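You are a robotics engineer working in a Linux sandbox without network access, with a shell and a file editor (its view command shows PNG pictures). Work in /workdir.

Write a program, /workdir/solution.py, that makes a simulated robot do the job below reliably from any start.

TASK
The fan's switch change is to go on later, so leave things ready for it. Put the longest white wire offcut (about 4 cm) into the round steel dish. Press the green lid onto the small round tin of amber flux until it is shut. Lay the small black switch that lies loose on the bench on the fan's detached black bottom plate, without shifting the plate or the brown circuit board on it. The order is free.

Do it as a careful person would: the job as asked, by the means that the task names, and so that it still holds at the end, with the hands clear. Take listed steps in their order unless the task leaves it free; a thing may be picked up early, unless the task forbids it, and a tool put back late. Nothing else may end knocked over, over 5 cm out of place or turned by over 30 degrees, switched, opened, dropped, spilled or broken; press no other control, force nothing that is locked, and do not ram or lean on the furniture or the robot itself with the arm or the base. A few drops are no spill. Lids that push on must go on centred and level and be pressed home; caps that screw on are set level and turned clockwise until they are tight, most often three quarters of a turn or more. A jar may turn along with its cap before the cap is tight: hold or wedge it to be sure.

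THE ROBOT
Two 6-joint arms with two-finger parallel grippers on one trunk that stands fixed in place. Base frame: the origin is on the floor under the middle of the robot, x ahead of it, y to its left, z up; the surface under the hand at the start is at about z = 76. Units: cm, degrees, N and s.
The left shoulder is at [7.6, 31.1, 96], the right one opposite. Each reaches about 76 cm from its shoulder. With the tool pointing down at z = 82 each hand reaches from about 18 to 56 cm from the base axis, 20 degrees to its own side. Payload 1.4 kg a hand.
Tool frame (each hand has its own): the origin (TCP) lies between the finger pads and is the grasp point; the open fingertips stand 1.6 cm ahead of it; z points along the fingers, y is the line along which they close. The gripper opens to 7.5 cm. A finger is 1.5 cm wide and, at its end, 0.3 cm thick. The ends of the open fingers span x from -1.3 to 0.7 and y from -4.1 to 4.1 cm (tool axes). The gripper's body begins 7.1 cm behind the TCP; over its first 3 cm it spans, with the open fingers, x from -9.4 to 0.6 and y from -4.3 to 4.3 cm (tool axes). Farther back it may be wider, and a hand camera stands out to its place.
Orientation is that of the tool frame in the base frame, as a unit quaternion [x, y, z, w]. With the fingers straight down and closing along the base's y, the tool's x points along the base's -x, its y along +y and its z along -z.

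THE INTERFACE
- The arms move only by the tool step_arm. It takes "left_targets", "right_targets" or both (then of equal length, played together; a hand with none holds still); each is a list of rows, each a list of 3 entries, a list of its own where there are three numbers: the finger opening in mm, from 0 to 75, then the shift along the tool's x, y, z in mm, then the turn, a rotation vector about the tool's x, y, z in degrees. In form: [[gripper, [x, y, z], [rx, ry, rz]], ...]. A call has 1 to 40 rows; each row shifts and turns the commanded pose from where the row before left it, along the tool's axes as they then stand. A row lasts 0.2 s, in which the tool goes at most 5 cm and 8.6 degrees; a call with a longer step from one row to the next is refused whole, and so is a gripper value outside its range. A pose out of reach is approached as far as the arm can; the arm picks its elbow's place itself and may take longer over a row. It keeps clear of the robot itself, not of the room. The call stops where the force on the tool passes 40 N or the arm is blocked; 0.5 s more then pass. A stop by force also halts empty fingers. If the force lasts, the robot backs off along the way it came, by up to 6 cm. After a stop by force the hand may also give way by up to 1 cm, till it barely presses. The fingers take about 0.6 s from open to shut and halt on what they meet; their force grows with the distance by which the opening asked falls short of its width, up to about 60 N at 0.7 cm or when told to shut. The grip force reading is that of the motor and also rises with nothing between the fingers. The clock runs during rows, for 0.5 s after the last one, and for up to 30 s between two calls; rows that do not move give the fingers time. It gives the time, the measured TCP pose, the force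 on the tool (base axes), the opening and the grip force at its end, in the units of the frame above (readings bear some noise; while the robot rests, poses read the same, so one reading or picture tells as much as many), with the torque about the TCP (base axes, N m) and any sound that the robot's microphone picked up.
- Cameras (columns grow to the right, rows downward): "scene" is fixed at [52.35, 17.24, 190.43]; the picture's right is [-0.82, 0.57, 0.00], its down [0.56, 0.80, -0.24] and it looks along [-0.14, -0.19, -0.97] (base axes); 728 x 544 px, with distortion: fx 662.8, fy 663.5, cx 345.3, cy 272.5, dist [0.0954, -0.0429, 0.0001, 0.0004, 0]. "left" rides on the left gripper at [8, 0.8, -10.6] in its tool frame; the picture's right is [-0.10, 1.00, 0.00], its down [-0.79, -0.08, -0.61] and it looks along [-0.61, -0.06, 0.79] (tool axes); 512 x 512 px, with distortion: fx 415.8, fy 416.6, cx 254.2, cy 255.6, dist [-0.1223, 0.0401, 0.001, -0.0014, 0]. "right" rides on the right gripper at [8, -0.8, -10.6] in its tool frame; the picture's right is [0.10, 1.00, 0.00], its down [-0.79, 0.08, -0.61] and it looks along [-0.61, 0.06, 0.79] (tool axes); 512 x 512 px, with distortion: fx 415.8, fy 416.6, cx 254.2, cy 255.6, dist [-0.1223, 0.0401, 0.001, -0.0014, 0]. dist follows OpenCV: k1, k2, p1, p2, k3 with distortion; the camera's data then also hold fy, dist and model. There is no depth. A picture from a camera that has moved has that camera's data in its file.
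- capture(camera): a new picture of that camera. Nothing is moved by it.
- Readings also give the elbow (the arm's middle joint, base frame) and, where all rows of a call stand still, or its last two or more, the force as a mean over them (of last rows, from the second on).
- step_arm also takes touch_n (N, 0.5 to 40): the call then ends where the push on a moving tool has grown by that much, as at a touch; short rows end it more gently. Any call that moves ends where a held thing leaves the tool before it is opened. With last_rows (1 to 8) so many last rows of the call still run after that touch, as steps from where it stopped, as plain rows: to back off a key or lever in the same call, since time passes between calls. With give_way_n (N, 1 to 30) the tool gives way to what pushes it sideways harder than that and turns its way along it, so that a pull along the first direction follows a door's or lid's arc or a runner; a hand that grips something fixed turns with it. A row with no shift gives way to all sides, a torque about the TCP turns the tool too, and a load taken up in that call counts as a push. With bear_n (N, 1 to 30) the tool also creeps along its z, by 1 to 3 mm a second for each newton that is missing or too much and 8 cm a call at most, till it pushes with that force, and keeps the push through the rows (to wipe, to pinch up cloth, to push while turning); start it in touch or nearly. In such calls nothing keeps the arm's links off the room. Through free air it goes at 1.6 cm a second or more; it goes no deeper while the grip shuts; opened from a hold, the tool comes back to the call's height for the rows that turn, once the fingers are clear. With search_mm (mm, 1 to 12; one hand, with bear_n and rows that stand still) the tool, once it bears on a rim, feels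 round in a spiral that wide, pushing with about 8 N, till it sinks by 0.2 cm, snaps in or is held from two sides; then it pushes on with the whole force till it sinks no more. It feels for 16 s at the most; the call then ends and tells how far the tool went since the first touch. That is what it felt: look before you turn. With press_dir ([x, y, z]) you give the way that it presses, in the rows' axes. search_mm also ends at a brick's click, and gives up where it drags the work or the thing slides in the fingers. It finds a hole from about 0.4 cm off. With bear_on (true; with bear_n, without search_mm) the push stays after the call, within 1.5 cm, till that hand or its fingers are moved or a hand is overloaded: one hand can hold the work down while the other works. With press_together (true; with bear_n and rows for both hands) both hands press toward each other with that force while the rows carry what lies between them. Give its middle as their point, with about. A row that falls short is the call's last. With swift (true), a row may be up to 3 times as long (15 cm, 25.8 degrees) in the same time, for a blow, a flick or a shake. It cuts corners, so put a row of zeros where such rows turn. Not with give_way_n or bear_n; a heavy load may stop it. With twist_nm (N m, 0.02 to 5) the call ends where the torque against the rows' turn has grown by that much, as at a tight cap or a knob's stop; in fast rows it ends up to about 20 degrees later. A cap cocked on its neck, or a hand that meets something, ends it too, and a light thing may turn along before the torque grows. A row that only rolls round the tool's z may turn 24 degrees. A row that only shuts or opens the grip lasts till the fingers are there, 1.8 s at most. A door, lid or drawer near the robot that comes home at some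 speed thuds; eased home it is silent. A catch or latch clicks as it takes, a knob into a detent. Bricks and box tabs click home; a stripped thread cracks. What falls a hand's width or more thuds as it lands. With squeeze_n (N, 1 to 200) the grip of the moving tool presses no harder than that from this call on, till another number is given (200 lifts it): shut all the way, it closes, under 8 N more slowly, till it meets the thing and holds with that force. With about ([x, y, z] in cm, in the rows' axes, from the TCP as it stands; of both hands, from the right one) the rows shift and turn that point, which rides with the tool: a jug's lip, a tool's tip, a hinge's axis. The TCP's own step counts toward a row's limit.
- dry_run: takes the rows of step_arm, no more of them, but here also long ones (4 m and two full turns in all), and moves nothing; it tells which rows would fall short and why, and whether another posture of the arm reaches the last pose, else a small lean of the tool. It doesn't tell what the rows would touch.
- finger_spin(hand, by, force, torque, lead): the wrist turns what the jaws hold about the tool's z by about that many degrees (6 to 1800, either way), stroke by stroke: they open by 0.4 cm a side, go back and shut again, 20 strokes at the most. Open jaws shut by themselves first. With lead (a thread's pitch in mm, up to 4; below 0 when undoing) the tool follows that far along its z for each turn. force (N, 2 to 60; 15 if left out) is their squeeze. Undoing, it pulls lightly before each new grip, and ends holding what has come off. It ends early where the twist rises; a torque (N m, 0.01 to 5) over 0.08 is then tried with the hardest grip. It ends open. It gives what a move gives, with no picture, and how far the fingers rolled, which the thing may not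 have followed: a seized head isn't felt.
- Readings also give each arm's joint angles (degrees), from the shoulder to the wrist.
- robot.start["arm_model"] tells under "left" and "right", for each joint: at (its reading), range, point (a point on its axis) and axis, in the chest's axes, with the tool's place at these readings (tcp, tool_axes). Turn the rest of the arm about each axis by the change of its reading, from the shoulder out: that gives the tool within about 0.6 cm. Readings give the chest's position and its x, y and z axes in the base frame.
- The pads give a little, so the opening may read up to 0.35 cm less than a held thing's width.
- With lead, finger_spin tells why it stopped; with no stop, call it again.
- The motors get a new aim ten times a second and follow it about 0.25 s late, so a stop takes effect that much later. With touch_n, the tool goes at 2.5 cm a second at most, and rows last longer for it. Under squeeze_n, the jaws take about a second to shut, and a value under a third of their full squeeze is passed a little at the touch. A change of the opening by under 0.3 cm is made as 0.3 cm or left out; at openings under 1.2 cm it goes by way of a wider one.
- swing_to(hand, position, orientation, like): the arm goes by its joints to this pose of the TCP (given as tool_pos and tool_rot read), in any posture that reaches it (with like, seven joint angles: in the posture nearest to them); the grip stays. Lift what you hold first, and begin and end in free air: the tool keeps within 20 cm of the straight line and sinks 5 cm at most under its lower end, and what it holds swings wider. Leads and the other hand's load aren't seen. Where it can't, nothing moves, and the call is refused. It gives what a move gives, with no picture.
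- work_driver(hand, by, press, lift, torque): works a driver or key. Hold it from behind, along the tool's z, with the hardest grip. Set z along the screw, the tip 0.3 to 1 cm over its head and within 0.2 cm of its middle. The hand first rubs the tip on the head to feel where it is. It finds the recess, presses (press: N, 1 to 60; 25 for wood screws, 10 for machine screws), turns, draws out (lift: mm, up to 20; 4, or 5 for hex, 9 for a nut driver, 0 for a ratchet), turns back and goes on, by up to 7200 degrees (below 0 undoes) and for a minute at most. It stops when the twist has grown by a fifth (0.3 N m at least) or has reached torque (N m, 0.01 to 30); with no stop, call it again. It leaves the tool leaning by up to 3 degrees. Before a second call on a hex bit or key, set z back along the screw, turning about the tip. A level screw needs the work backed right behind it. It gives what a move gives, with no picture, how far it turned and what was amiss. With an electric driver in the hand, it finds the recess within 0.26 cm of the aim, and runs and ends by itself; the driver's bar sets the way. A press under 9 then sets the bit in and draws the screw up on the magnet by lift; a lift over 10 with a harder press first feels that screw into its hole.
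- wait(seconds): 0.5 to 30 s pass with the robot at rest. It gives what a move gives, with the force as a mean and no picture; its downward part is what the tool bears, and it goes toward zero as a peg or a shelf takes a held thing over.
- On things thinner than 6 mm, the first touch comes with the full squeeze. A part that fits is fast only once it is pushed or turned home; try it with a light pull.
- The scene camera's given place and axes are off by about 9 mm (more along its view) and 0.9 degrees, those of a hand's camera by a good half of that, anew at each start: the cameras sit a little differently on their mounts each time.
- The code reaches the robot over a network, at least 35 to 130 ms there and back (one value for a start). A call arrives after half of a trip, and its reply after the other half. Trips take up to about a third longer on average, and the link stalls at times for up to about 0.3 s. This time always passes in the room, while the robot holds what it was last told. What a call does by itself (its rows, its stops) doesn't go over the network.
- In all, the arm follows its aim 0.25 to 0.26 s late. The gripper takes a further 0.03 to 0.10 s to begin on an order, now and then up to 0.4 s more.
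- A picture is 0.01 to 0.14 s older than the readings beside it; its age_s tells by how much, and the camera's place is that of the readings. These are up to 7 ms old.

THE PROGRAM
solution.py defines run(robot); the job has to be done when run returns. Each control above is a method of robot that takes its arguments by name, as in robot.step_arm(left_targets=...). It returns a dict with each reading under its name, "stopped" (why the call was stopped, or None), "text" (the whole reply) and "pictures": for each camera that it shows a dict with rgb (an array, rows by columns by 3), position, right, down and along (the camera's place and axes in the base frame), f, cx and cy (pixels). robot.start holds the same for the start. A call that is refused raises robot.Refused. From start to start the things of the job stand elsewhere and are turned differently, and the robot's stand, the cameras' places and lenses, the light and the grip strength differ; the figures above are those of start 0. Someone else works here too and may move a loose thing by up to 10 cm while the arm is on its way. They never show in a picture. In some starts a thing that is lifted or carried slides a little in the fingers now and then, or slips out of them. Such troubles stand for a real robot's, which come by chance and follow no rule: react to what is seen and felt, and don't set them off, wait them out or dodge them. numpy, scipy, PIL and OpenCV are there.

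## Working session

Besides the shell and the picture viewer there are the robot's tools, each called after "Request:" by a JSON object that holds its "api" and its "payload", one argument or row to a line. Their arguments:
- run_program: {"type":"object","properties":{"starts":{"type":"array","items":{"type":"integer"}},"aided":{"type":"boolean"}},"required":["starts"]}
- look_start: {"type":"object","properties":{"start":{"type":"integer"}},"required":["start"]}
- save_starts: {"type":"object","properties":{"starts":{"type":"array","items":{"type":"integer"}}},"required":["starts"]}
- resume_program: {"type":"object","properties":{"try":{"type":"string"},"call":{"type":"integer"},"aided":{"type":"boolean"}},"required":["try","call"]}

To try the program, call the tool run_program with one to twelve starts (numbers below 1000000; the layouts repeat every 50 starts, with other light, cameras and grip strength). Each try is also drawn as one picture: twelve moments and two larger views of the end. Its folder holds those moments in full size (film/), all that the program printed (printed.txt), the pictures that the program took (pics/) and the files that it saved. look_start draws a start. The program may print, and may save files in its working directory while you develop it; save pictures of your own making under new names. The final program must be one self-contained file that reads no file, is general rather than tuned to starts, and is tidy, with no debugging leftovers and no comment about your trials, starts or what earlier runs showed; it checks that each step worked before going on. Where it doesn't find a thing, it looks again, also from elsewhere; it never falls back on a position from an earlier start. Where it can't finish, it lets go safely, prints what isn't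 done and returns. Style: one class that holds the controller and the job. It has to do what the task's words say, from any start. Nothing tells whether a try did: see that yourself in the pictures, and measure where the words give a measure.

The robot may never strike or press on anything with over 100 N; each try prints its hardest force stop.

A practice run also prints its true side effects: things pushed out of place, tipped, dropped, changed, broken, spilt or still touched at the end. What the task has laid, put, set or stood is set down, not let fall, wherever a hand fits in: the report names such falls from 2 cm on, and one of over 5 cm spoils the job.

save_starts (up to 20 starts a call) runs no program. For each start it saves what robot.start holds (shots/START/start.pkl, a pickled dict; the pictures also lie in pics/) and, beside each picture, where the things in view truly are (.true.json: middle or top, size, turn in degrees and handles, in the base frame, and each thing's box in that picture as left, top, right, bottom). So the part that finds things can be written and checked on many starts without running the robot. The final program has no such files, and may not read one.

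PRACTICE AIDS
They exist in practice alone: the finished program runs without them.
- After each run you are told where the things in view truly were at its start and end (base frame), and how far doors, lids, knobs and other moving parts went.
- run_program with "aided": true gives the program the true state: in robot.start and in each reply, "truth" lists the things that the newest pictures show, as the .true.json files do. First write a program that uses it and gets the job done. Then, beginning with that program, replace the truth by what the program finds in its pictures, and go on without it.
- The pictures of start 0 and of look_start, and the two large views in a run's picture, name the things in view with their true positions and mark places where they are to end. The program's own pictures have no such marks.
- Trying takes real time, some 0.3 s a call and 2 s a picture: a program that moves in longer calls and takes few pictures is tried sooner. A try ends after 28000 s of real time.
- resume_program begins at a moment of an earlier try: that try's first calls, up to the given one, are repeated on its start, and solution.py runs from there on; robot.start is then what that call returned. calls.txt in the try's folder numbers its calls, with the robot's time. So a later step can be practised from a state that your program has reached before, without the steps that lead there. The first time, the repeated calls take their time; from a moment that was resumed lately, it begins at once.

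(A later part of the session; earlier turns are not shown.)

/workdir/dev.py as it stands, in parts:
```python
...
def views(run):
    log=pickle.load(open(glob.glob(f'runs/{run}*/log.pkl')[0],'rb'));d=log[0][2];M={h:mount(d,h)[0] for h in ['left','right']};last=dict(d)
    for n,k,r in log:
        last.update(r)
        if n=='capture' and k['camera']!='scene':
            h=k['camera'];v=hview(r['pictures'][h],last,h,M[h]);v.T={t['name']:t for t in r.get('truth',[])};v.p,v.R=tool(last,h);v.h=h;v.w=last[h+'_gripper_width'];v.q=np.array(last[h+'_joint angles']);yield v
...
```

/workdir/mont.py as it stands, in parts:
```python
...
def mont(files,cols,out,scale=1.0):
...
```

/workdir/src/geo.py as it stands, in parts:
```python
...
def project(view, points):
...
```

```bash
cd /workdir && cat src/vis1.py dev.py base.py kin.py mont.py ortho.py
```

```text
def moved_view(view, shift, rotvec=(0.0, 0.0, 0.0)):
    return SimpleNamespace(**{**vars(view), "place": view.place + shift, "axes": turn(rotvec) @ view.axes})


def log_grey(view, blur=0.8):
    return cv2.GaussianBlur(np.log(view.grey + 10), (0, 0), blur)


def fit_camera_mount(view, opening):
    """Correct a hand camera's pose (given in tool axes) by the fingers that it sees."""
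    points, tangents = polyline(FINGER + [0, opening / 2, 0], 0.2)
    points, tangents = np.vstack([points, points * MIRROR]), np.vstack([-tangents, tangents * MIRROR])
    image = log_grey(view)
    span = np.arange(-1.8, 1.81, 0.2)
    shifts = np.stack(np.meshgrid(span, span, span), axis=-1).reshape(-1, 3)
    pixels, normals = edge_pixels(view, points[None, ::2] - shifts[:, None], tangents[None, ::2])
    shift = shifts[np.clip(edge_strength(image, pixels, normals, 4), -0.3, 0.3).mean(axis=1).argmax()]
    x, _, on_edge = fit_outline(view, image, lambda p: edge_pixels(moved_view(view, p[:3], p[3:]), points, tangents),
                                np.r_[shift, 0, 0, 0], np.repeat([0.5, 0.006], 3), (8, 4, 2), 0.04)
    return moved_view(view, x[:3], x[3:]), on_edge.mean()


def hide_gripper(view, position, axes, opening):
    outline = np.vstack([FINGER[0] + [-2.5, 0, -3], FINGER, FINGER[-1] + [0.1, 1.1, -1.5]]) + [0, opening / 2, 0]
    body = np.array([[0.7, -9, -5.5], [0.7, 0, -5.5], [0.7, 9, -5.5], [0.7, 9, -7.5], [0.7, -9, -7.5], [0.7, -9, -5.5]])
    for shape in (outline, outline * MIRROR, body):
        pixels = project(view, position + polyline(shape, 0.1)[0] @ axes.T).round().astype(np.int32)
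        cv2.fillPoly(view.hidden, [pixels], 1.0)
        cv2.polylines(view.hidden, [pixels], True, 1.0, 5)
    view.hidden[int(0.85 * len(view.hidden)):] = 1.0


def circle(x, radius, height=0.0, count=96):
    """A circle round x[:3], tilted by x[3:5], and its direction (clockwise from above)."""
    angles = np.linspace(0, 2 * np.pi, count, endpoint=False)
    radial = np.column_stack([np.cos(angles), np.sin(angles), np.zeros(count)])
    axes = turn([x[3], x[4], 0.0])
    return x[:3] + (radius * radial + height * UP) @ axes.T, np.cross(radial, UP) @ axes.T


def normal_of(x):
    return turn([x[3], x[4], 0.0]) @ UP


def greenness(rgb):
    return (rgb[..., 1] - 0.5 * (rgb[..., 0] + rgb[..., 2])) / (rgb.sum(axis=-1) + 40)


def lid_outline(view, x):
    """The lid's silhouette: at each bearing, the outermost of its profile's circles."""
    rings = [edge_pixels(view, *circle(x, radius, height)) for radius, height in LID_PROFILE]
    pixels, inward = np.array([ring[0] for ring in rings]), rings[1][1]
    outermost = (pixels * inward).sum(axis=2).argmin(axis=0)
    return pixels[outermost, np.arange(len(inward))], inward


def fit_lid(view, guess, leeway=(1.0, 1.0, 1.0, 0.08, 0.08)):
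    """The lid's pose (middle of its lower edge, two tilts), and the share of its outline found."""
    image = greenness(cv2.GaussianBlur(view.rgb, (0, 0), 0.8))
    x, _, on_edge = fit_outline(view, image, lambda p: lid_outline(view, p), guess, np.array(leeway),
                                (16, 10, 5, 3, 2), 0.012)
    return x, on_edge.mean()


def fit_rim(view, guess, leeway=(1.0, 1.0, 1.0, 0.08, 0.08), reaches=(12, 8, 4, 2)):
    """The pose of the tin's bright rim, and the share of it found."""
    image = np.log(cv2.GaussianBlur(view.rgb[..., 1] + 2 * view.rgb[..., 2], (0, 0), 0.8) + 60)
    x, _, on_edge = fit_outline(view, image, lambda p: edge_pixels(view, *circle(p, RIM_RADIUS)), guess,
                                np.array(leeway), reaches, 0.06, ridge=True)
    return x, on_edge.mean()
import pickle,json,glob,sys
for f in ['head','const','geo','vis1']+[x for x in ['vis2','vis3'] if glob.glob(f'src/{x}.py')]: exec(compile(open(f'/workdir/src/{f}.py').read(),f,'exec'))
from mont import mont
np.set_printoptions(precision=2,suppress=True,linewidth=200)
def tool(r,h):return np.array(r[h+'_tool_pos']),Rotation.from_quat(r[h+'_tool_rot']).as_matrix()
def mount(d,h):
    v=make_view(d['pictures'][h]);p,R=tool(d,h);v.place=R.T@(v.place-p);v.axes=R.T@v.axes
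    return fit_camera_mount(v,d[h+'_gripper_width'])
def hview(pic,r,h,m):
    v=make_view(pic);p,R=tool(r,h);v.place=p+R@m.place;v.axes=R@m.axes;hide_gripper(v,p,R,r[h+'_gripper_width']);return v
def views(run):
    log=pickle.load(open(glob.glob(f'runs/{run}*/log.pkl')[0],'rb'));d=log[0][2];M={h:mount(d,h)[0] for h in ['left','right']};last=dict(d)
    for n,k,r in log:
        last.update(r)
        if n=='capture' and k['camera']!='scene':
            h=k['camera'];v=hview(r['pictures'][h],last,h,M[h]);v.T={t['name']:t for t in r.get('truth',[])};v.p,v.R=tool(last,h);v.h=h;v.w=last[h+'_gripper_width'];v.q=np.array(last[h+'_joint angles']);yield v
def draw(v,*pts,s=2):
    im=v.rgb[...,::-1].copy();im[v.hidden>0]*=[1.5,1,1];im=cv2.resize(im.clip(0,255).astype(np.uint8),None,fx=s,fy=s,interpolation=cv2.INTER_CUBIC)
    for P in pts:
        for u in np.reshape(P,(-1,2)):cv2.circle(im,(int((u[0]+.5)*s),int((u[1]+.5)*s)),1,(0,0,255),-1)
    return im
import numpy as np, pickle, cv2, time
from scipy.spatial.transform import Rotation as Rot
np.set_printoptions(precision=2,suppress=True,linewidth=200)
DOWN=np.diag([-1.,1,-1])
def ori(yaw,tilt=0):
    return Rot.from_euler('z',yaw,degrees=True).as_matrix()@Rot.from_euler('y',-tilt,degrees=True).as_matrix()@DOWN
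class X:
    def __init__(s,robot):
        s.r=robot;s.last=robot.start;s.log=[('start',{},robot.start)];s.g={'left':75,'right':75}
        s.cmd={h:s.pose(h) for h in s.g}
    def pose(s,h):
        return np.array(s.last[h+'_tool_pos']),Rot.from_quat(s.last[h+'_tool_rot']).as_matrix()
    def call(s,name,**k):
        r=getattr(s.r,name)(**k);s.log.append((name,k,dict(r)))
        if 'left_tool_pos' in r and 'right_tool_pos' in r: s.last=r
        else: s.last={**s.last,**r}
        return r
    def rows(s,h,p,R,step=3,rstep=7,g=None,hold=0):
        p0,R0=s.cmd[h];rv=Rot.from_matrix(R0.T@R).as_rotvec()
        n=max(1,int(np.ceil(max(np.linalg.norm(p-p0)/step,np.degrees(np.linalg.norm(rv))/rstep))))
        if g is not None:s.g[h]=g
        out=[]
        for i in range(n):
            Ri=R0@Rot.from_rotvec(rv*i/n).as_matrix()
            out.append([float(s.g[h]),(Ri.T@(p-p0)/n*10).tolist(),np.degrees(rv/n).tolist()])
        out+=[[float(s.g[h]),[0,0,0],[0,0,0]]]*hold
        return out
    def go(s,h,p,R,step=3,g=None,hold=0,tag='',**k):
        p=np.array(p,float)
        r=s.call('step_arm',**{h+'_targets':s.rows(h,p,R,step,g=g,hold=hold)},**k)
        s.cmd[h]=(p,R);a,b=s.pose(h)
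        if not getattr(s,"q",0):print(tag,h,'t',r['time_s'],'cmd',p,'got',a,'err',a-p,'rot',np.degrees(Rot.from_matrix(b@R.T).as_rotvec()),'F',r[h+'_wrist_force'],'w',r[h+'_gripper_width'],r[h+'_grasp_force'],r['stopped'],list(r.get('pictures',{})))
        return r
    def cap(s,c):
        return s.call('capture',camera=c)
    def truth(s,n):
        for _,_,r in s.log[::-1]:
            for t in (r.get('truth') or []):
                if t['name']==n:return t
    def save(s):
        pickle.dump(s.log,open('log.pkl','wb'))
    def sync(s,h):
        p,R=s.cmd[h];a,_=s.pose(h);s.cmd[h]=(np.array([p[0],p[1],a[2]]),R)
    def rel(s,h,d,**k):
        p,R=s.cmd[h];r=s.go(h,p+d,R,**k)
        if r['stopped']:s.sync(h)
        return r
    def snd(s,r):
        return [l for l in r['text'].split('\n') if not l.startswith(('left','right','time','chest'))]
    def settle(s,h,p,R,n=8,tol=0.04,**k):
        p=np.array(p,float)
        for i in range(n):
            a,b=s.pose(h);e=p-a;w=Rot.from_matrix(R@b.T).as_rotvec()
            if np.linalg.norm(e)<tol and np.degrees(np.linalg.norm(w))<0.3:break
            cp,cR=s.cmd[h]
            s.q=True;s.go(h,cp+e,Rot.from_rotvec(w).as_matrix()@cR,step=.5,**k);s.q=False
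            a,b=s.pose(h);print('      settle',a-p,np.degrees(Rot.from_matrix(b@R.T).as_rotvec()),'lag',s.cmd[h][0]-a)
    def down(s,h,step=.25,n=16,f=None):
        low=0
        for i in range(n):
            z=s.pose(h)[0][2];r=s.rel(h,[0,0,-step]);a=s.pose(h)[0]
            if a[2]-s.cmd[h][0][2]>0.6 and z-a[2]<0.25*step:return True
    def pick_lid(s,h,yaw,sq=15):
        for i in range(3):
            s.cap('scene') if i==0 and False else None
            lid=np.array(s.truth('flux tin lid')['centre'])
            s.go(h,lid+[0,0,8],ori(yaw),g=75);s.go(h,lid+[-.25,-.15,3],ori(yaw));s.cap(h)
            if np.linalg.norm(lid-s.truth('flux tin lid')['centre'])<.2:break
        s.down(h);s.cap(h)
        s.rel(h,[0,0,.4],g=64,hold=1)
        s.rel(h,[0,0,0],g=0,hold=6,squeeze_n=sq)
import numpy as np, pickle
from scipy.spatial.transform import Rotation as Rot
from scipy.optimize import least_squares
class Kin:
    def __init__(s,m,chest):
        s.at=np.array(m['at']);s.rng=np.array(m['range']);s.pt=np.array(m['point'])+chest;s.ax=np.array(m['axis'])
        s.tcp=np.array(m['tcp'])+chest;s.R=np.array(m['tool_axes']).T
        s.idx=[i for i in range(7) if np.linalg.norm(s.ax[i])>0]
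    def fk(s,q):
        p=s.tcp.copy();R=s.R.copy()
        for i in reversed(s.idx):
            r=Rot.from_rotvec(s.ax[i]/np.linalg.norm(s.ax[i])*np.radians(q[i]-s.at[i])).as_matrix()
            p=s.pt[i]+r@(p-s.pt[i]);R=r@R
        return p,R
    def ik(s,p,R,q0=None):
        q=np.array(s.at if q0 is None else q0,float)
        def f(x):
            q[s.idx]=x;a,b=s.fk(q)
            return np.r_[a-p,Rot.from_matrix(b@R.T).as_rotvec()*20]
        r=least_squares(f,np.clip(q[s.idx],s.rng[s.idx,0]+.1,s.rng[s.idx,1]-.1),bounds=(s.rng[s.idx,0],s.rng[s.idx,1]))
        q[s.idx]=r.x
        return q,np.linalg.norm(r.fun)
DOWN=np.diag([-1.,1,-1])
def ori(yaw,tilt=0):
    return Rot.from_euler('z',yaw,degrees=True).as_matrix()@Rot.from_euler('y',-tilt,degrees=True).as_matrix()@DOWN
if __name__=='__main__':
    np.set_printoptions(precision=1,suppress=True)
    d=pickle.load(open('shots/0/start.pkl','rb'))
    K={h:Kin(d['arm_model'][h],np.array(d['chest position'])) for h in ['left','right']}
    for h,p in [('left',[55,22,78]),('left',[60,17,78]),('left',[58,17,78]),('right',[57,-8,81.5]),('right',[62,-3,81.5]),('right',[50,15,79]),('left',[50,15,79]),('right',[39,26.5,79]),('left',[40,-20,78]),('right',[29,25,79]),('left',[47,-3,78])]:
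        sh=np.array([6,30 if h=='left' else -30]);az=np.degrees(np.arctan2(p[1]-sh[1],p[0]-sh[0]))
        for dy in [0,-90,90]:
          for t in range(0,60,5):
            R=Rot.from_euler('z',az,degrees=True).as_matrix()@Rot.from_euler('y',-t,degrees=True).as_matrix()@Rot.from_euler('z',dy,degrees=True).as_matrix()@DOWN
            q,e=K[h].ik(np.array(p),R)
            if e<0.05: print(h,p,dy,'tilt',t,q);break
import sys,cv2,numpy as np
def mont(files,cols,out,scale=1.0):
    ims=[cv2.imread(f) if isinstance(f,str) else f for f in files]
    ims=[cv2.resize(i,None,fx=scale,fy=scale,interpolation=cv2.INTER_AREA if scale<1 else cv2.INTER_CUBIC) for i in ims]
    h=max(i.shape[0] for i in ims);w=max(i.shape[1] for i in ims)
    rows=(len(ims)+cols-1)//cols
    M=np.zeros((rows*h,cols*w,3),np.uint8)
    for k,i in enumerate(ims):
        r,c=divmod(k,cols);M[r*h:r*h+i.shape[0],c*w:c*w+i.shape[1]]=i
    cv2.imwrite(out,M)
if __name__=='__main__':
    mont(sys.argv[4:],int(sys.argv[1]),sys.argv[3],float(sys.argv[2]))
import numpy as np,cv2,json,pickle
from vo import *
from mont import mont
def proj(p,c,R,X):
    q=(np.asarray(X,float).reshape(-1,3)-c)@R
    x,y=q[:,0]/q[:,2],q[:,1]/q[:,2];k1,k2,p1,p2,k3=p['dist'];r=x*x+y*y;s=1+r*(k1+r*(k2+r*k3))
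    return np.c_[p['f']*(x*s+2*p1*x*y+p2*(r+2*x*x))+p['cx'],p['fy']*(y*s+p1*(r+2*y*y)+2*p2*x*y)+p['cy']]
def truecam(s):
    d=pickle.load(open(f'shots/{s}/start.pkl','rb'));p=d['pictures']['scene']
    T=json.load(open(f'shots/{s}/pics/000_scene.true.json'))['things']
    X=[];U=[]
    for t in T:
        if 'box' in t and ('size' in t or 'handles' in t) and t['name']!='fan bottom plate':
            b=t['box'];X.append(t['centre']);U.append([(b[0]+b[2])/2,(b[1]+b[3])/2])
    def f(x):return np.r_[(proj(p,p['position']+x[:3],Rot.from_rotvec(x[3:]).as_matrix()@camR(p),X)-U).ravel(),x*[.5,.5,.5,30,30,30]]
    r=least_squares(f,np.zeros(6),loss='soft_l1');x=r.x
    off=[np.array(t['centre'])-[60.4,-11.4,78.7] for t in T if t['name']=='fan bottom plate']
    return p,p['position']+x[:3],Rot.from_rotvec(x[3:]).as_matrix()@camR(p),off[0] if off else None,x,np.median(abs(r.fun[:-6]))
if __name__=='__main__':
    C=[truecam(s) for s in range(40)]
    print(np.std([c[4] for c in C],0)*[1,1,1,57,57,57],np.mean([c[5] for c in C]))
    out=[]
    for z in [76.2,77.2,78.5,79.7]:
        xs=np.arange(76,46,-.04);ys=np.arange(4,-26,-.04);G=np.stack(np.meshgrid(xs,ys,[z],indexing='ij'),-1).reshape(-1,3);L=[]
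        for p,c,R,off,_,_ in C:
            if off is None:continue
            uv=proj(p,c,R,G+off).reshape(len(xs),len(ys),2).astype(np.float32)
            L.append(cv2.remap(p['rgb'],uv,None,cv2.INTER_CUBIC))
        m=np.median(L,0);m=(255*(m/255)**.6).astype(np.uint8)[...,::-1].copy()
        for v in range(50,76,5):cv2.putText(m,str(v),(0,int((76-v)/.04)),0,.5,(0,0,255));cv2.line(m,(0,int((76-v)/.04)),(750,int((76-v)/.04)),(0,200,255),1)
        for v in range(-25,4,5):cv2.putText(m,str(v),(int((4-v)/.04),12),0,.5,(0,0,255));cv2.line(m,(int((4-v)/.04),0),(int((4-v)/.04),750),(0,200,255),1)
        out.append(m)
    mont(out,2,'v/a.png')
```

```bash
cd /workdir && cat e3.py && ls runs runs/007_start2 runs/007_start2/pics && cat shots/0/pics/000_scene.true.json | python3 -c "
import json,sys
d=json.load(sys.stdin)
print(d.keys())
for t in d['things']:print(t)"
```

```text
def run(robot):
    x=X(robot);x.q=True
    SH={'left':np.array([6,30]),'right':np.array([6,-30])}
    def az(h,p):d=p[:2]-SH[h];return np.degrees(np.arctan2(d[1],d[0]))
    def at(h,p,hs,g,tilt=None,dy=0):
        d=np.linalg.norm(p[:2]-SH[h]);t=tilt if tilt is not None else (0 if d<44 else 15);R=ori(az(h,p)+dy,t)
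        for k in hs:
            x.go(h,p+[0,0,k]-R@[0,0,1.6],R,g=g);x.cap(h)
        x.go(h,p+[0,0,9]-R@[0,0,1.6],R)
    try:
        x.go('left',[25,48,100],ori(20));x.go('right',[25,-48,100],ori(-20));x.cap('scene')
        T={n:np.array(x.truth(n)['centre']) for n in ['white wire offcut','screw dish','flux tin lid','flux tin','new power switch','fan bottom plate']}
        for n in T:T[n][2]=76
        at('left',T['white wire offcut'],[9,3.5,1.5],30)
        if T['flux tin'][1]>0:at('left',T['flux tin'],[9,5,3.2],75)
        at('left',T['screw dish']-[6,0,0],[10],4,tilt=20)
        at('left',T['screw dish']-[1.5,0,0],[7],4,tilt=22)
        x.go('left',[25,48,100],ori(20))
        at('right',T['new power switch'],[9,4,2.3],35,dy=-30)
        at('right',T['flux tin lid'],[9,4,2],75)
        if T['flux tin'][1]<=0:at('right',T['flux tin'],[9,5,3.2],75)
        s=T['fan bottom plate']+[-5.1,3,0];t=20 if s[0]<58 else 32
        at('right',s-[8,3.5,0],[12],14,tilt=t)
        at('right',s-[2.5,1,0],[8.5],14,tilt=t)
        at('right',s,[6.5],14,tilt=t)
    finally:
        x.save()
runs:
003_start0
004_start0
005_start0
006_start0
007_start15
007_start2
007_start23
007_start38

runs/007_start2:
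calls.txt
film
film.png
log.pkl
pics
printed.txt
solution.py

runs/007_start2/pics:
000_left.json
000_left.png
000_right.json
000_right.png
000_scene.json
000_scene.png
004_scene.json
004_scene.png
006_left.json
006_left.png
008_left.json
008_left.png
011_left.json
011_left.png
014_left.json
014_left.png
016_left.json
016_left.png
018_left.json
018_left.png
022_left.json
022_left.png
025_left.json
025_left.png
031_right.json
031_right.png
033_right.json
033_right.png
035_right.json
035_right.png
039_right.json
039_right.png
041_right.json
041_right.png
043_right.json
043_right.png
047_right.json
047_right.png
050_right.json
050_right.png
053_right.json
053_right.png
dict_keys(['time_s', 'things'])
{'name': 'white wire offcut', 'centre': [39.1, 17.7, 76.2], 'size': [3.7, 0.4, 0.4], 'yaw': -112.0, 'tilt': 0, 'foot_top_z': [76.0, 76.4], 'box': [399, 383, 419, 410]}
{'name': 'screw dish', 'centre': [55.0, 22.0, 78.1], 'size': [15.0, 14.6, 4.2], 'yaw': -90.0, 'tilt': 0, 'foot_top_z': [76.0, 80.2], 'box': [291, 431, 388, 533]}
{'name': 'flux tin lid', 'centre': [33.8, -19.1, 76.4], 'size': [5.8, 5.8, 0.8], 'yaw': 85.0, 'tilt': 0, 'foot_top_z': [76.0, 76.8], 'box': [288, 195, 321, 226]}
{'name': 'flux tin', 'centre': [24.2, 2.9, 76.9], 'size': [5.4, 5.4, 1.8], 'yaw': 129.0, 'tilt': 0, 'foot_top_z': [76.0, 77.8], 'box': [405, 261, 437, 294]}
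{'name': 'new power switch', 'centre': [43.8, -2.9, 76.7], 'size': [1.6, 1.4, 1.2], 'yaw': 127.0, 'tilt': 16, 'foot_top_z': [75.9, 77.5], 'box': [304, 310, 316, 320]}
{'name': 'fan bottom plate', 'centre': [60.4, -11.4, 78.7], 'size': [20.8, 20.6, 5.4], 'yaw': -68.0, 'tilt': 0, 'foot_top_z': [76.0, 81.4], 'box': [134, 266, 272, 404]}
{'name': 'new power switch button', 'centre': [42.8, -1.6, 76.4], 'handles': [[42.6, -1.3, 76.3]], 'moves': 'slides', 'axis': [0.58, -0.77, 0.27], 'now': -0.0, 'shut_open': [0.0, 0.3], 'box': [314, 315, 321, 320]}
{'name': 'torch charging plug', 'centre': [28.8, -35.1, 79.7], 'size': [0.9, 0.9, 3.0], 'yaw': -90.0, 'tilt': 0, 'foot_top_z': [78.2, 81.2], 'box': [273, 114, 278, 124]}
{'name': 'torch slider', 'centre': [23.1, -35.5, 79.2], 'handles': [[23.1, -35.5, 79.5]], 'moves': 'slides', 'axis': [-1.0, 0.0, 0.0], 'now': 0.0, 'shut_open': [0.0, 0.7], 'box': [296, 98, 305, 107]}
{'name': 'red meter lead', 'centre': [50.3, 40.4, 76.3], 'corners': [[53.1, 48.5, 77.2], [50.0, 47.4, 76.2], [49.3, 34.1, 76.2], [52.5, 34.1, 76.2]], 'top_z': 77.2, 'box': [395, 522, 450, 558]}
{'name': 'yellow torch', 'centre': [24.9, -35.5, 77.5], 'size': [4.0, 10.5, 3.0], 'yaw': -90.0, 'tilt': 0, 'foot_top_z': [76.0, 79.0], 'box': [264, 90, 321, 138]}
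{'name': 'black meter lead', 'centre': [52.5, 58.3, 76.3], 'corners': [[61.7, 57.5, 76.6], [53.2, 63.9, 76.2], [47.8, 60.4, 76.2], [52.0, 51.5, 76.7]], 'top_z': 77.2}
{'name': 'voltmeter dial', 'centre': [58.6, 50.0, 79.3], 'handles': [[58.6, 50.0, 79.7]], 'moves': 'turns', 'axis': [0.0, 0.0, -1.0], 'pivot': [58.6, 50.0, 78.8], 'now': 0.0, 'shut_open': [0.0, 90.0]}
{'name': 'worn power switch button', 'centre': [58.1, -22.8, 80.7], 'handles': [[57.9, -23.2, 80.7]], 'moves': 'slides', 'axis': [0.47, 0.88, 0.0], 'now': -0.0, 'shut_open': [0.0, 0.3], 'box': [168, 261, 173, 268]}
{'name': 'soldering iron switch', 'centre': [24.9, -43.5, 80.0], 'handles': [[24.9, -43.5, 80.3]], 'moves': 'turns', 'axis': [0.0, 1.0, 0.0], 'pivot': [25.0, -43.5, 79.8], 'now': -12.0, 'shut_open': [-12.0, 12.0], 'box': [259, 66, 276, 80]}
{'name': 'worn power switch', 'centre': [58.9, -21.4, 80.5], 'size': [1.6, 1.4, 1.2], 'yaw': -118.0, 'tilt': 0, 'foot_top_z': [79.9, 81.1], 'box': [166, 268, 176, 278]}
```

View /workdir/start0/pics/000_scene.png

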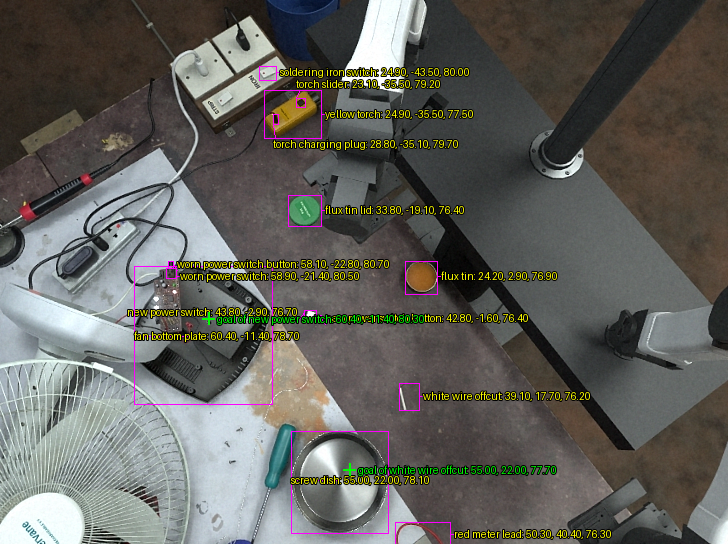

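```bash
cd /workdir && python3 mont.py 2 1 v/a.png runs/007_start{2,15,23,38}/pics/004_scene.png && python3 mont.py 4 0.75 v/b.png $(for s in 2 15 23 38; do ls runs/007_start$s/pics/*_left.png | sed -n 2,4p; ls runs/007_start$s/pics/*_left.png | tail -1; done)
```

```text
[ WARN:0@0.049] global loadsave.cpp:275 findDecoder imread_('runs/007_start38/pics/004_scene.png'): can't open/read file: check file path/integrity
Traceback (most recent call last):
  File "/workdir/mont.py", line 12, in <module>
    mont(sys.argv[4:],int(sys.argv[1]),sys.argv[3],float(sys.argv[2]))
    ~~~~^^^^^^^^^^^^^^^^^^^^^^^^^^^^^^^^^^^^^^^^^^^^^^^^^^^^^^^^^^^^^^
  File "/workdir/mont.py", line 4, in mont
    ims=[cv2.resize(i,None,fx=scale,fy=scale,interpolation=cv2.INTER_AREA if scale<1 else cv2.INTER_CUBIC) for i in ims]
         ~~~~~~~~~~^^^^^^^^^^^^^^^^^^^^^^^^^^^^^^^^^^^^^^^^^^^^^^^^^^^^^^^^^^^^^^^^^^^^^^^^^^^^^^^^^^^^^^^
cv2.error: OpenCV(4.12.0) /io/opencv/modules/imgproc/src/resize.cpp:4208: error: (-215:Assertion failed) !ssize.empty() in function 'resize'
```

View /workdir/v/a.png

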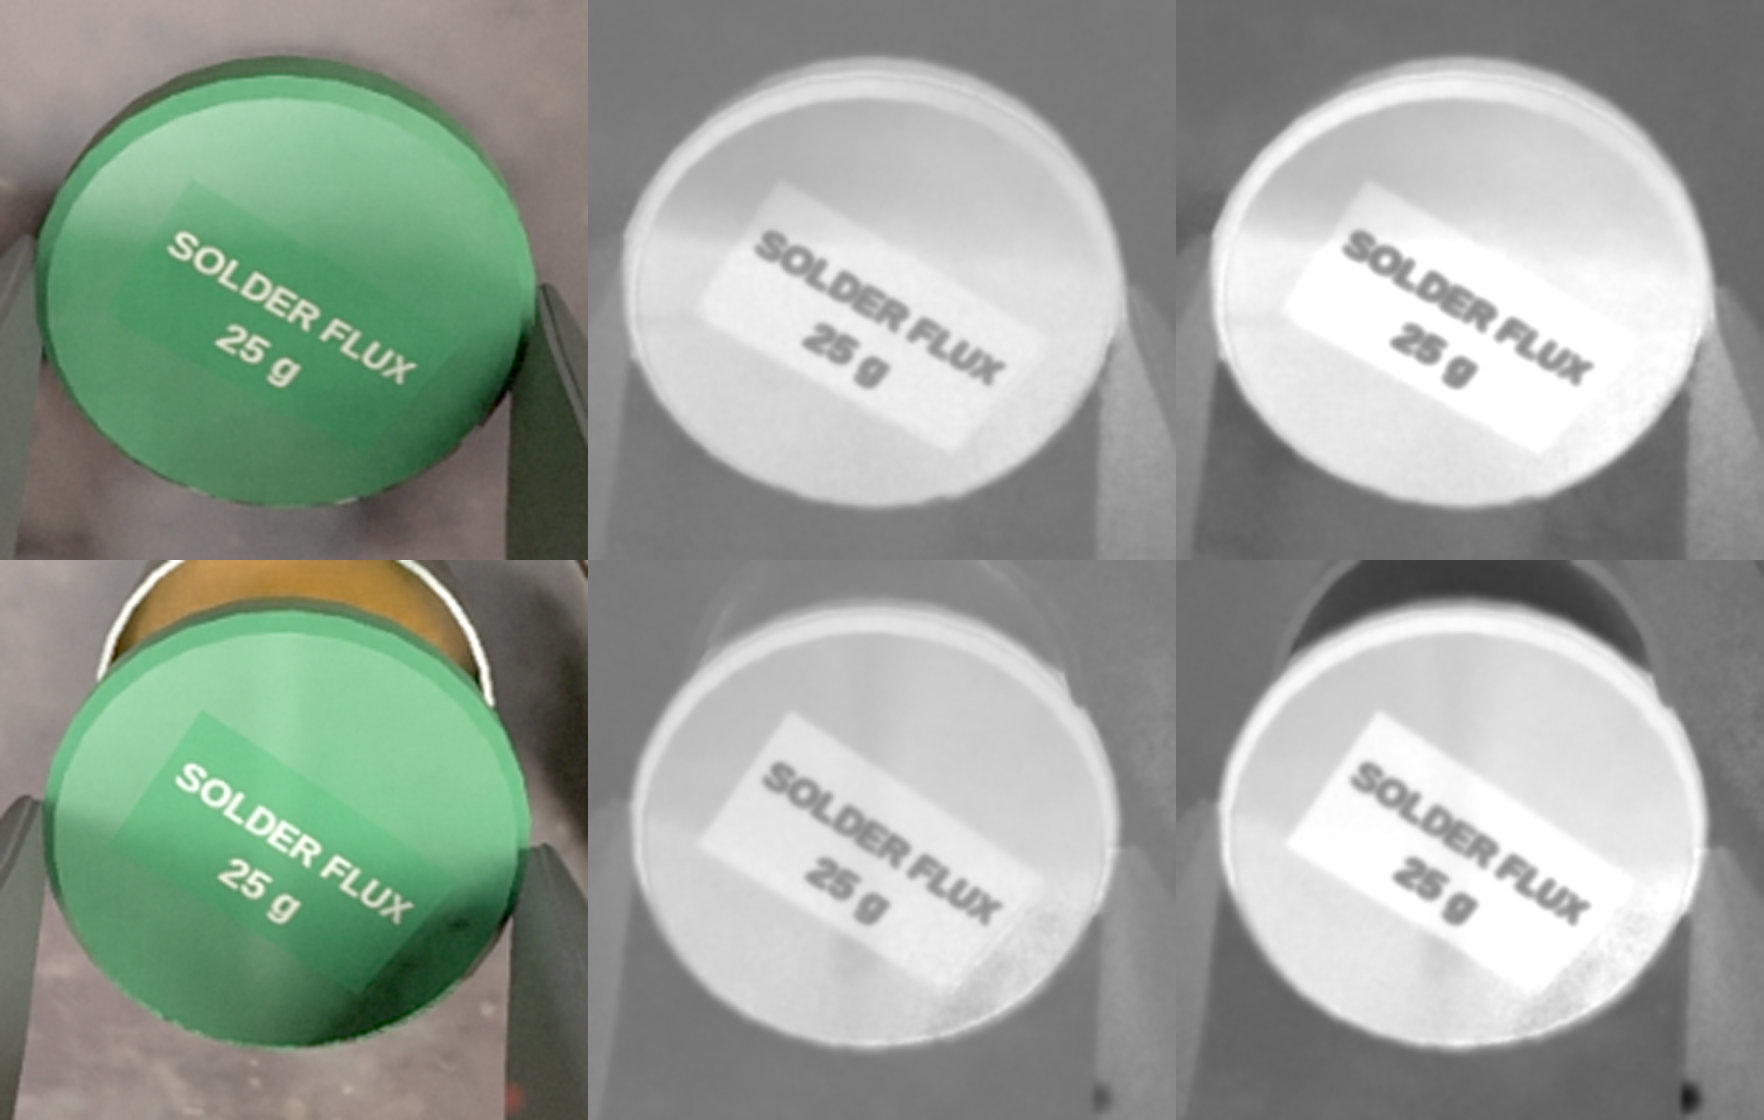

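View /workdir/v/b.png

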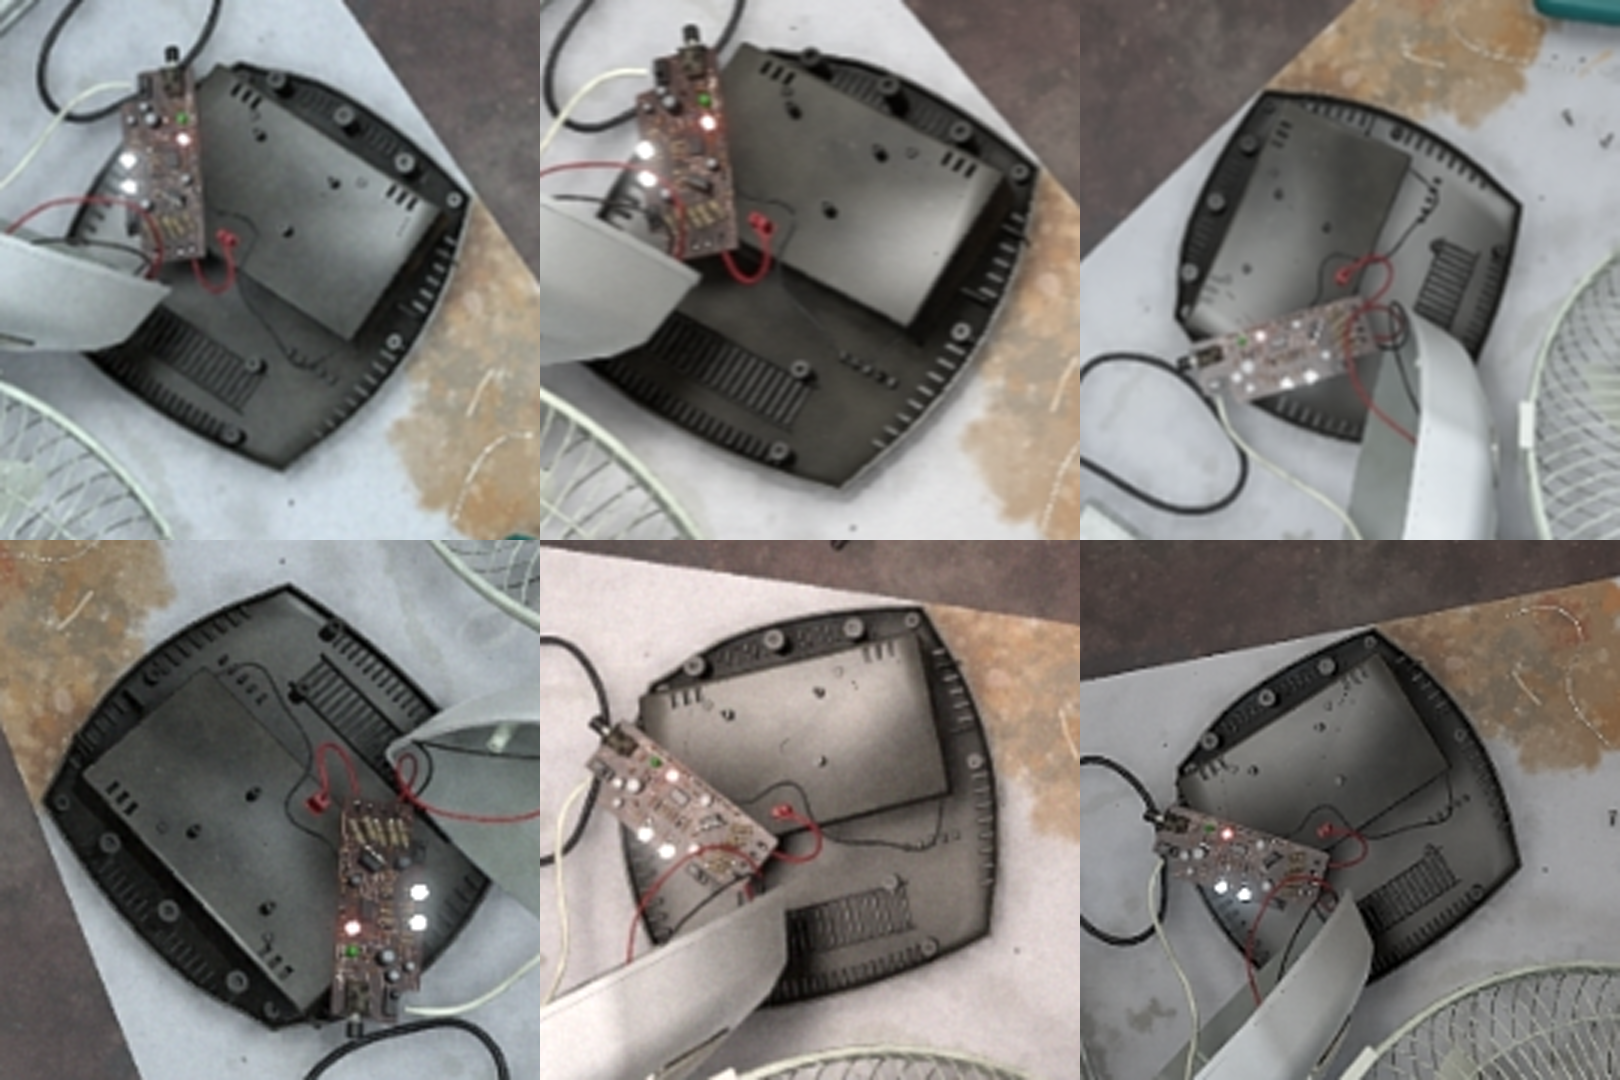

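```bash
cd /workdir && ls runs/007_start38/pics | grep scene; python3 mont.py 2 1 v/a.png $(for s in 2 15 23 38; do ls runs/007_start$s/pics/*_scene.png | tail -1; done) && python3 mont.py 4 0.75 v/b.png $(for s in 2 15 23 38; do ls runs/007_start$s/pics/*_left.png | sed -n 2,4p; ls runs/007_start$s/pics/*_left.png | tail -1; done)
```

```text
000_scene.json
000_scene.png
003_scene.json
003_scene.png
```

View /workdir/v/a.png

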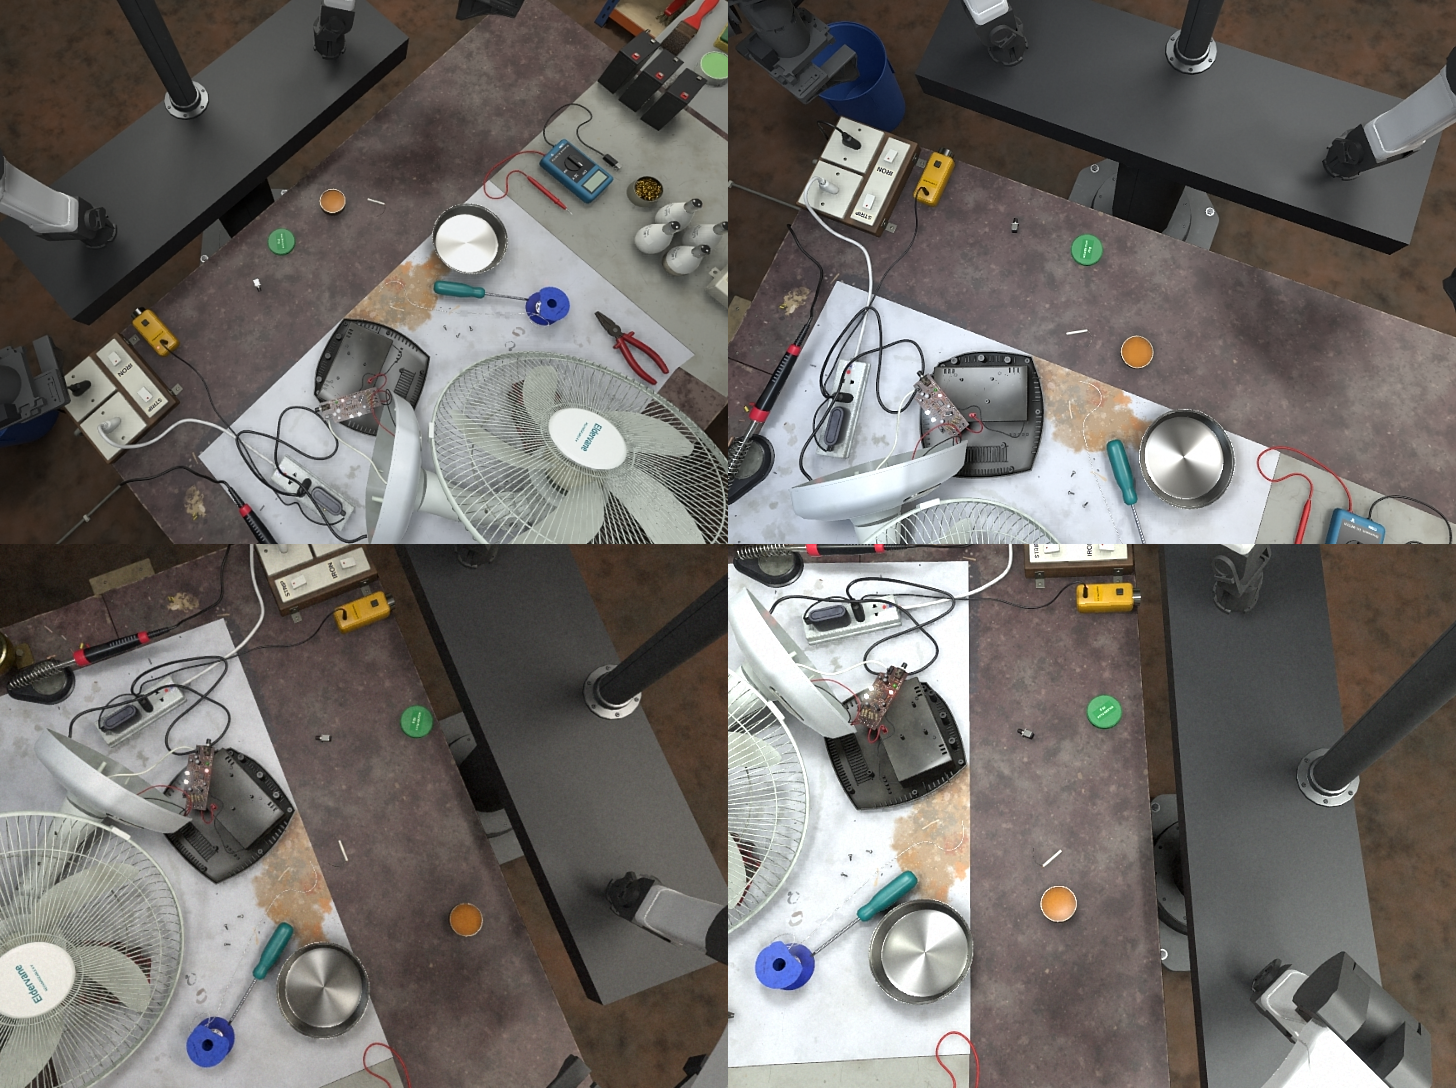

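View /workdir/v/b.png

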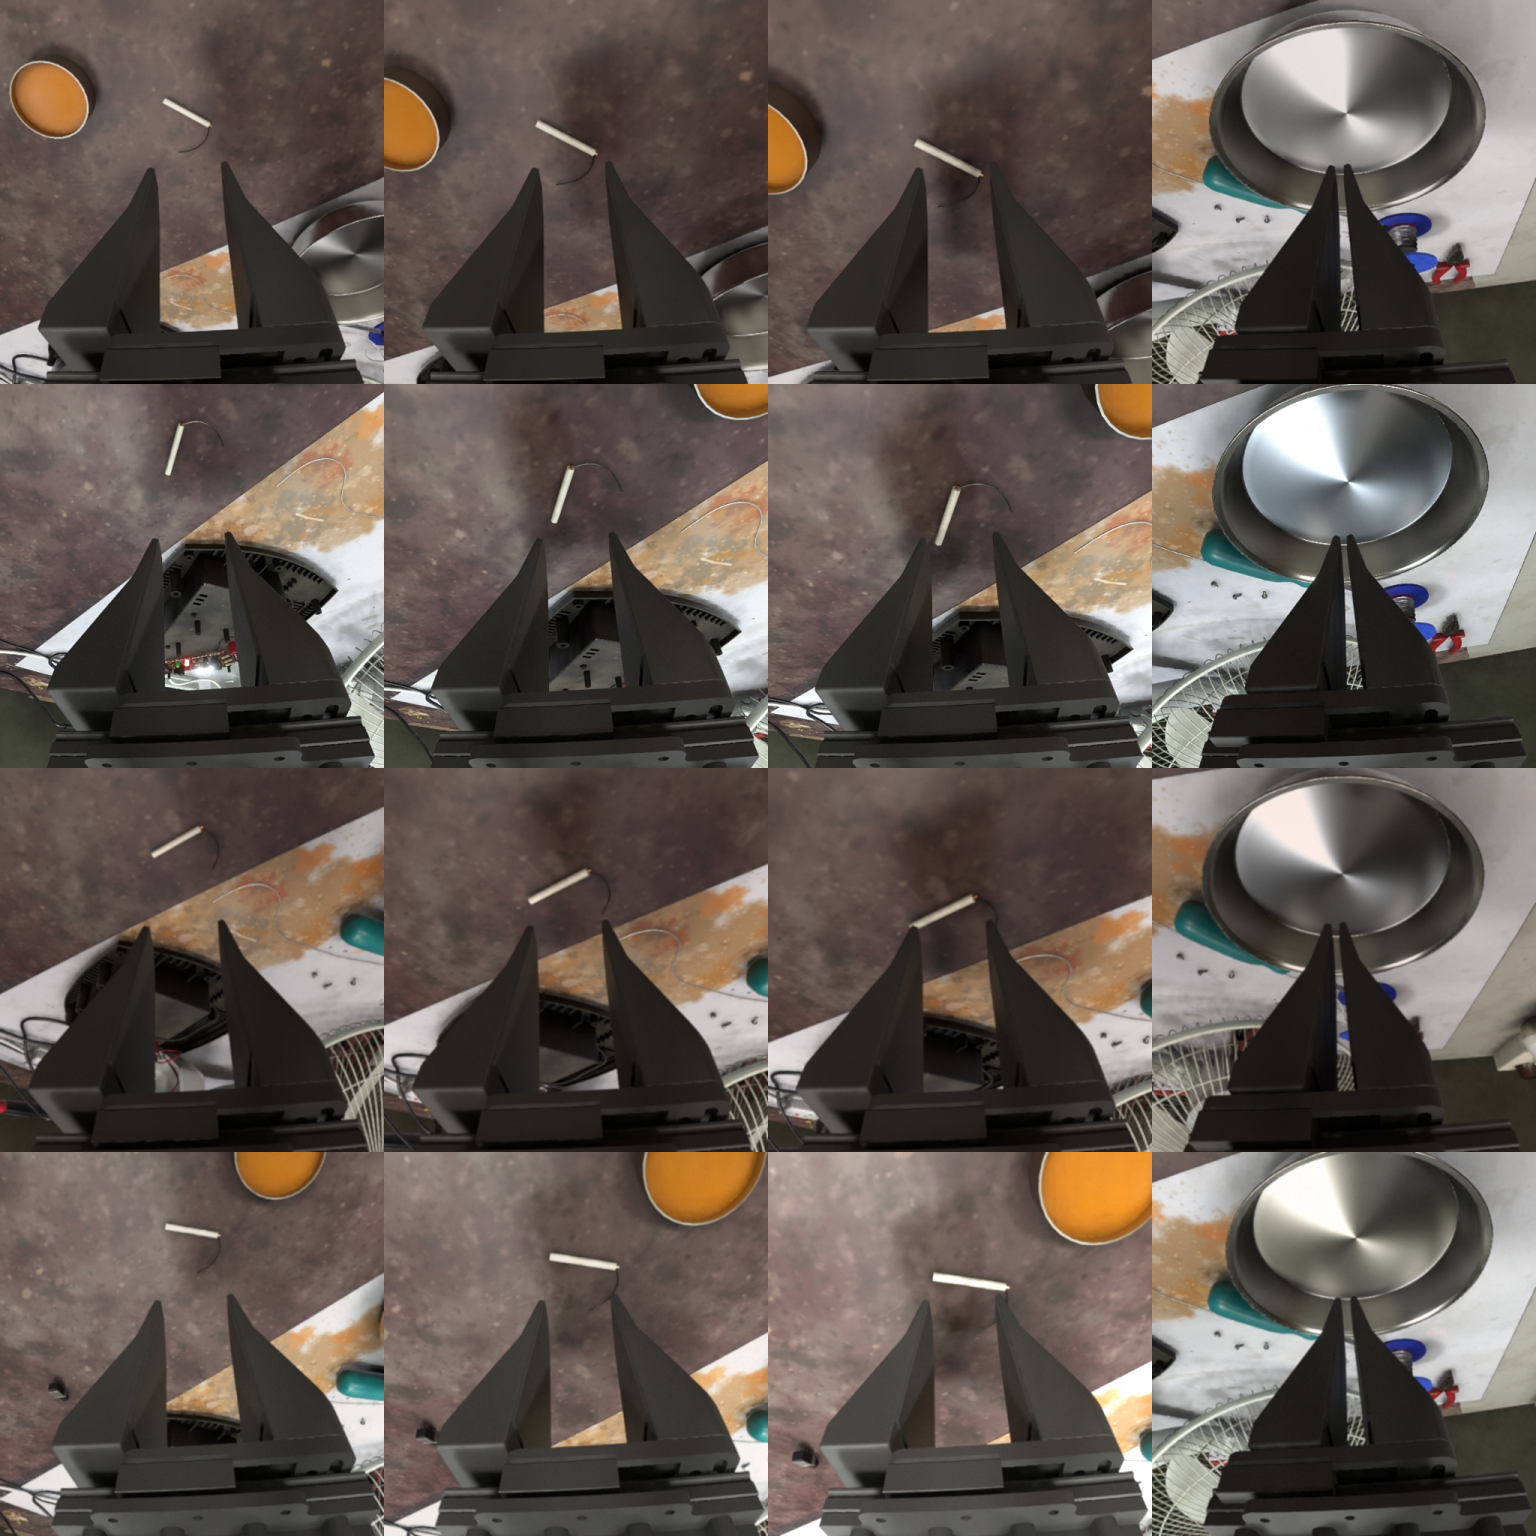

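```bash
cd /workdir && python3 mont.py 4 0.8 v/b.png $(for s in 2 15 23 38; do ls runs/007_start$s/pics/*_right.png | sed -n '2p;4p'; ls runs/007_start$s/pics/*_right.png | tail -3 | sed -n '1p;3p'; done)
cat > t3.py <<'E'
from dev import *
out=[]
for s in [2,15,23,38]:
    V=[v for v in views(f'007_start{s}') if v.h=='right'][:3]
    for v in V:
        t=v.T['new power switch'];u=project(v,np.array(t['centre'])).astype(int)
        im=cv2.resize(v.rgb[max(0,u[1]-50):u[1]+50,u[0]-50:u[0]+50,::-1].astype(np.uint8),None,fx=4,fy=4,interpolation=cv2.INTER_CUBIC)
        out.append(im)
        print(s,t['centre'],t['yaw'],t['tilt'],t['foot_top_z'],v.T.get('new power switch button',{}).get('centre'),v.T.get('new power switch button',{}).get('axis'))
mont([out[i+3*j] for i in range(3) for j in range(4)],4,'v/a.png')
E
python3 t3.py
```

```text
2 [39.3, -12.0, 76.7] -28.0 16 [75.9, 77.5] [40.7, -12.8, 76.4] [-0.85, 0.45, 0.27]
2 [31.8, -10.8, 76.7] 0.0 16 [75.9, 77.5] [33.4, -10.8, 76.4] [-0.96, 0.0, 0.27]
2 [31.8, -10.8, 76.7] 0.0 16 [75.9, 77.5] [33.4, -10.8, 76.4] [-0.96, 0.0, 0.27]
15 [33.7, -18.6, 76.7] -162.0 16 [75.9, 77.5] [32.2, -19.1, 76.4] [0.91, 0.3, 0.27]Traceback (most recent call last):
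  File "/workdir/t3.py", line 7, in <module>
    im=cv2.resize(v.rgb[max(0,u[1]-50):u[1]+50,u[0]-50:u[0]+50,::-1].astype(np.uint8),None,fx=4,fy=4,interpolation=cv2.INTER_CUBIC)
cv2.error: OpenCV(4.12.0) /io/opencv/modules/imgproc/src/resize.cpp:4208: error: (-215:Assertion failed) !ssize.empty() in function 'resize'
```

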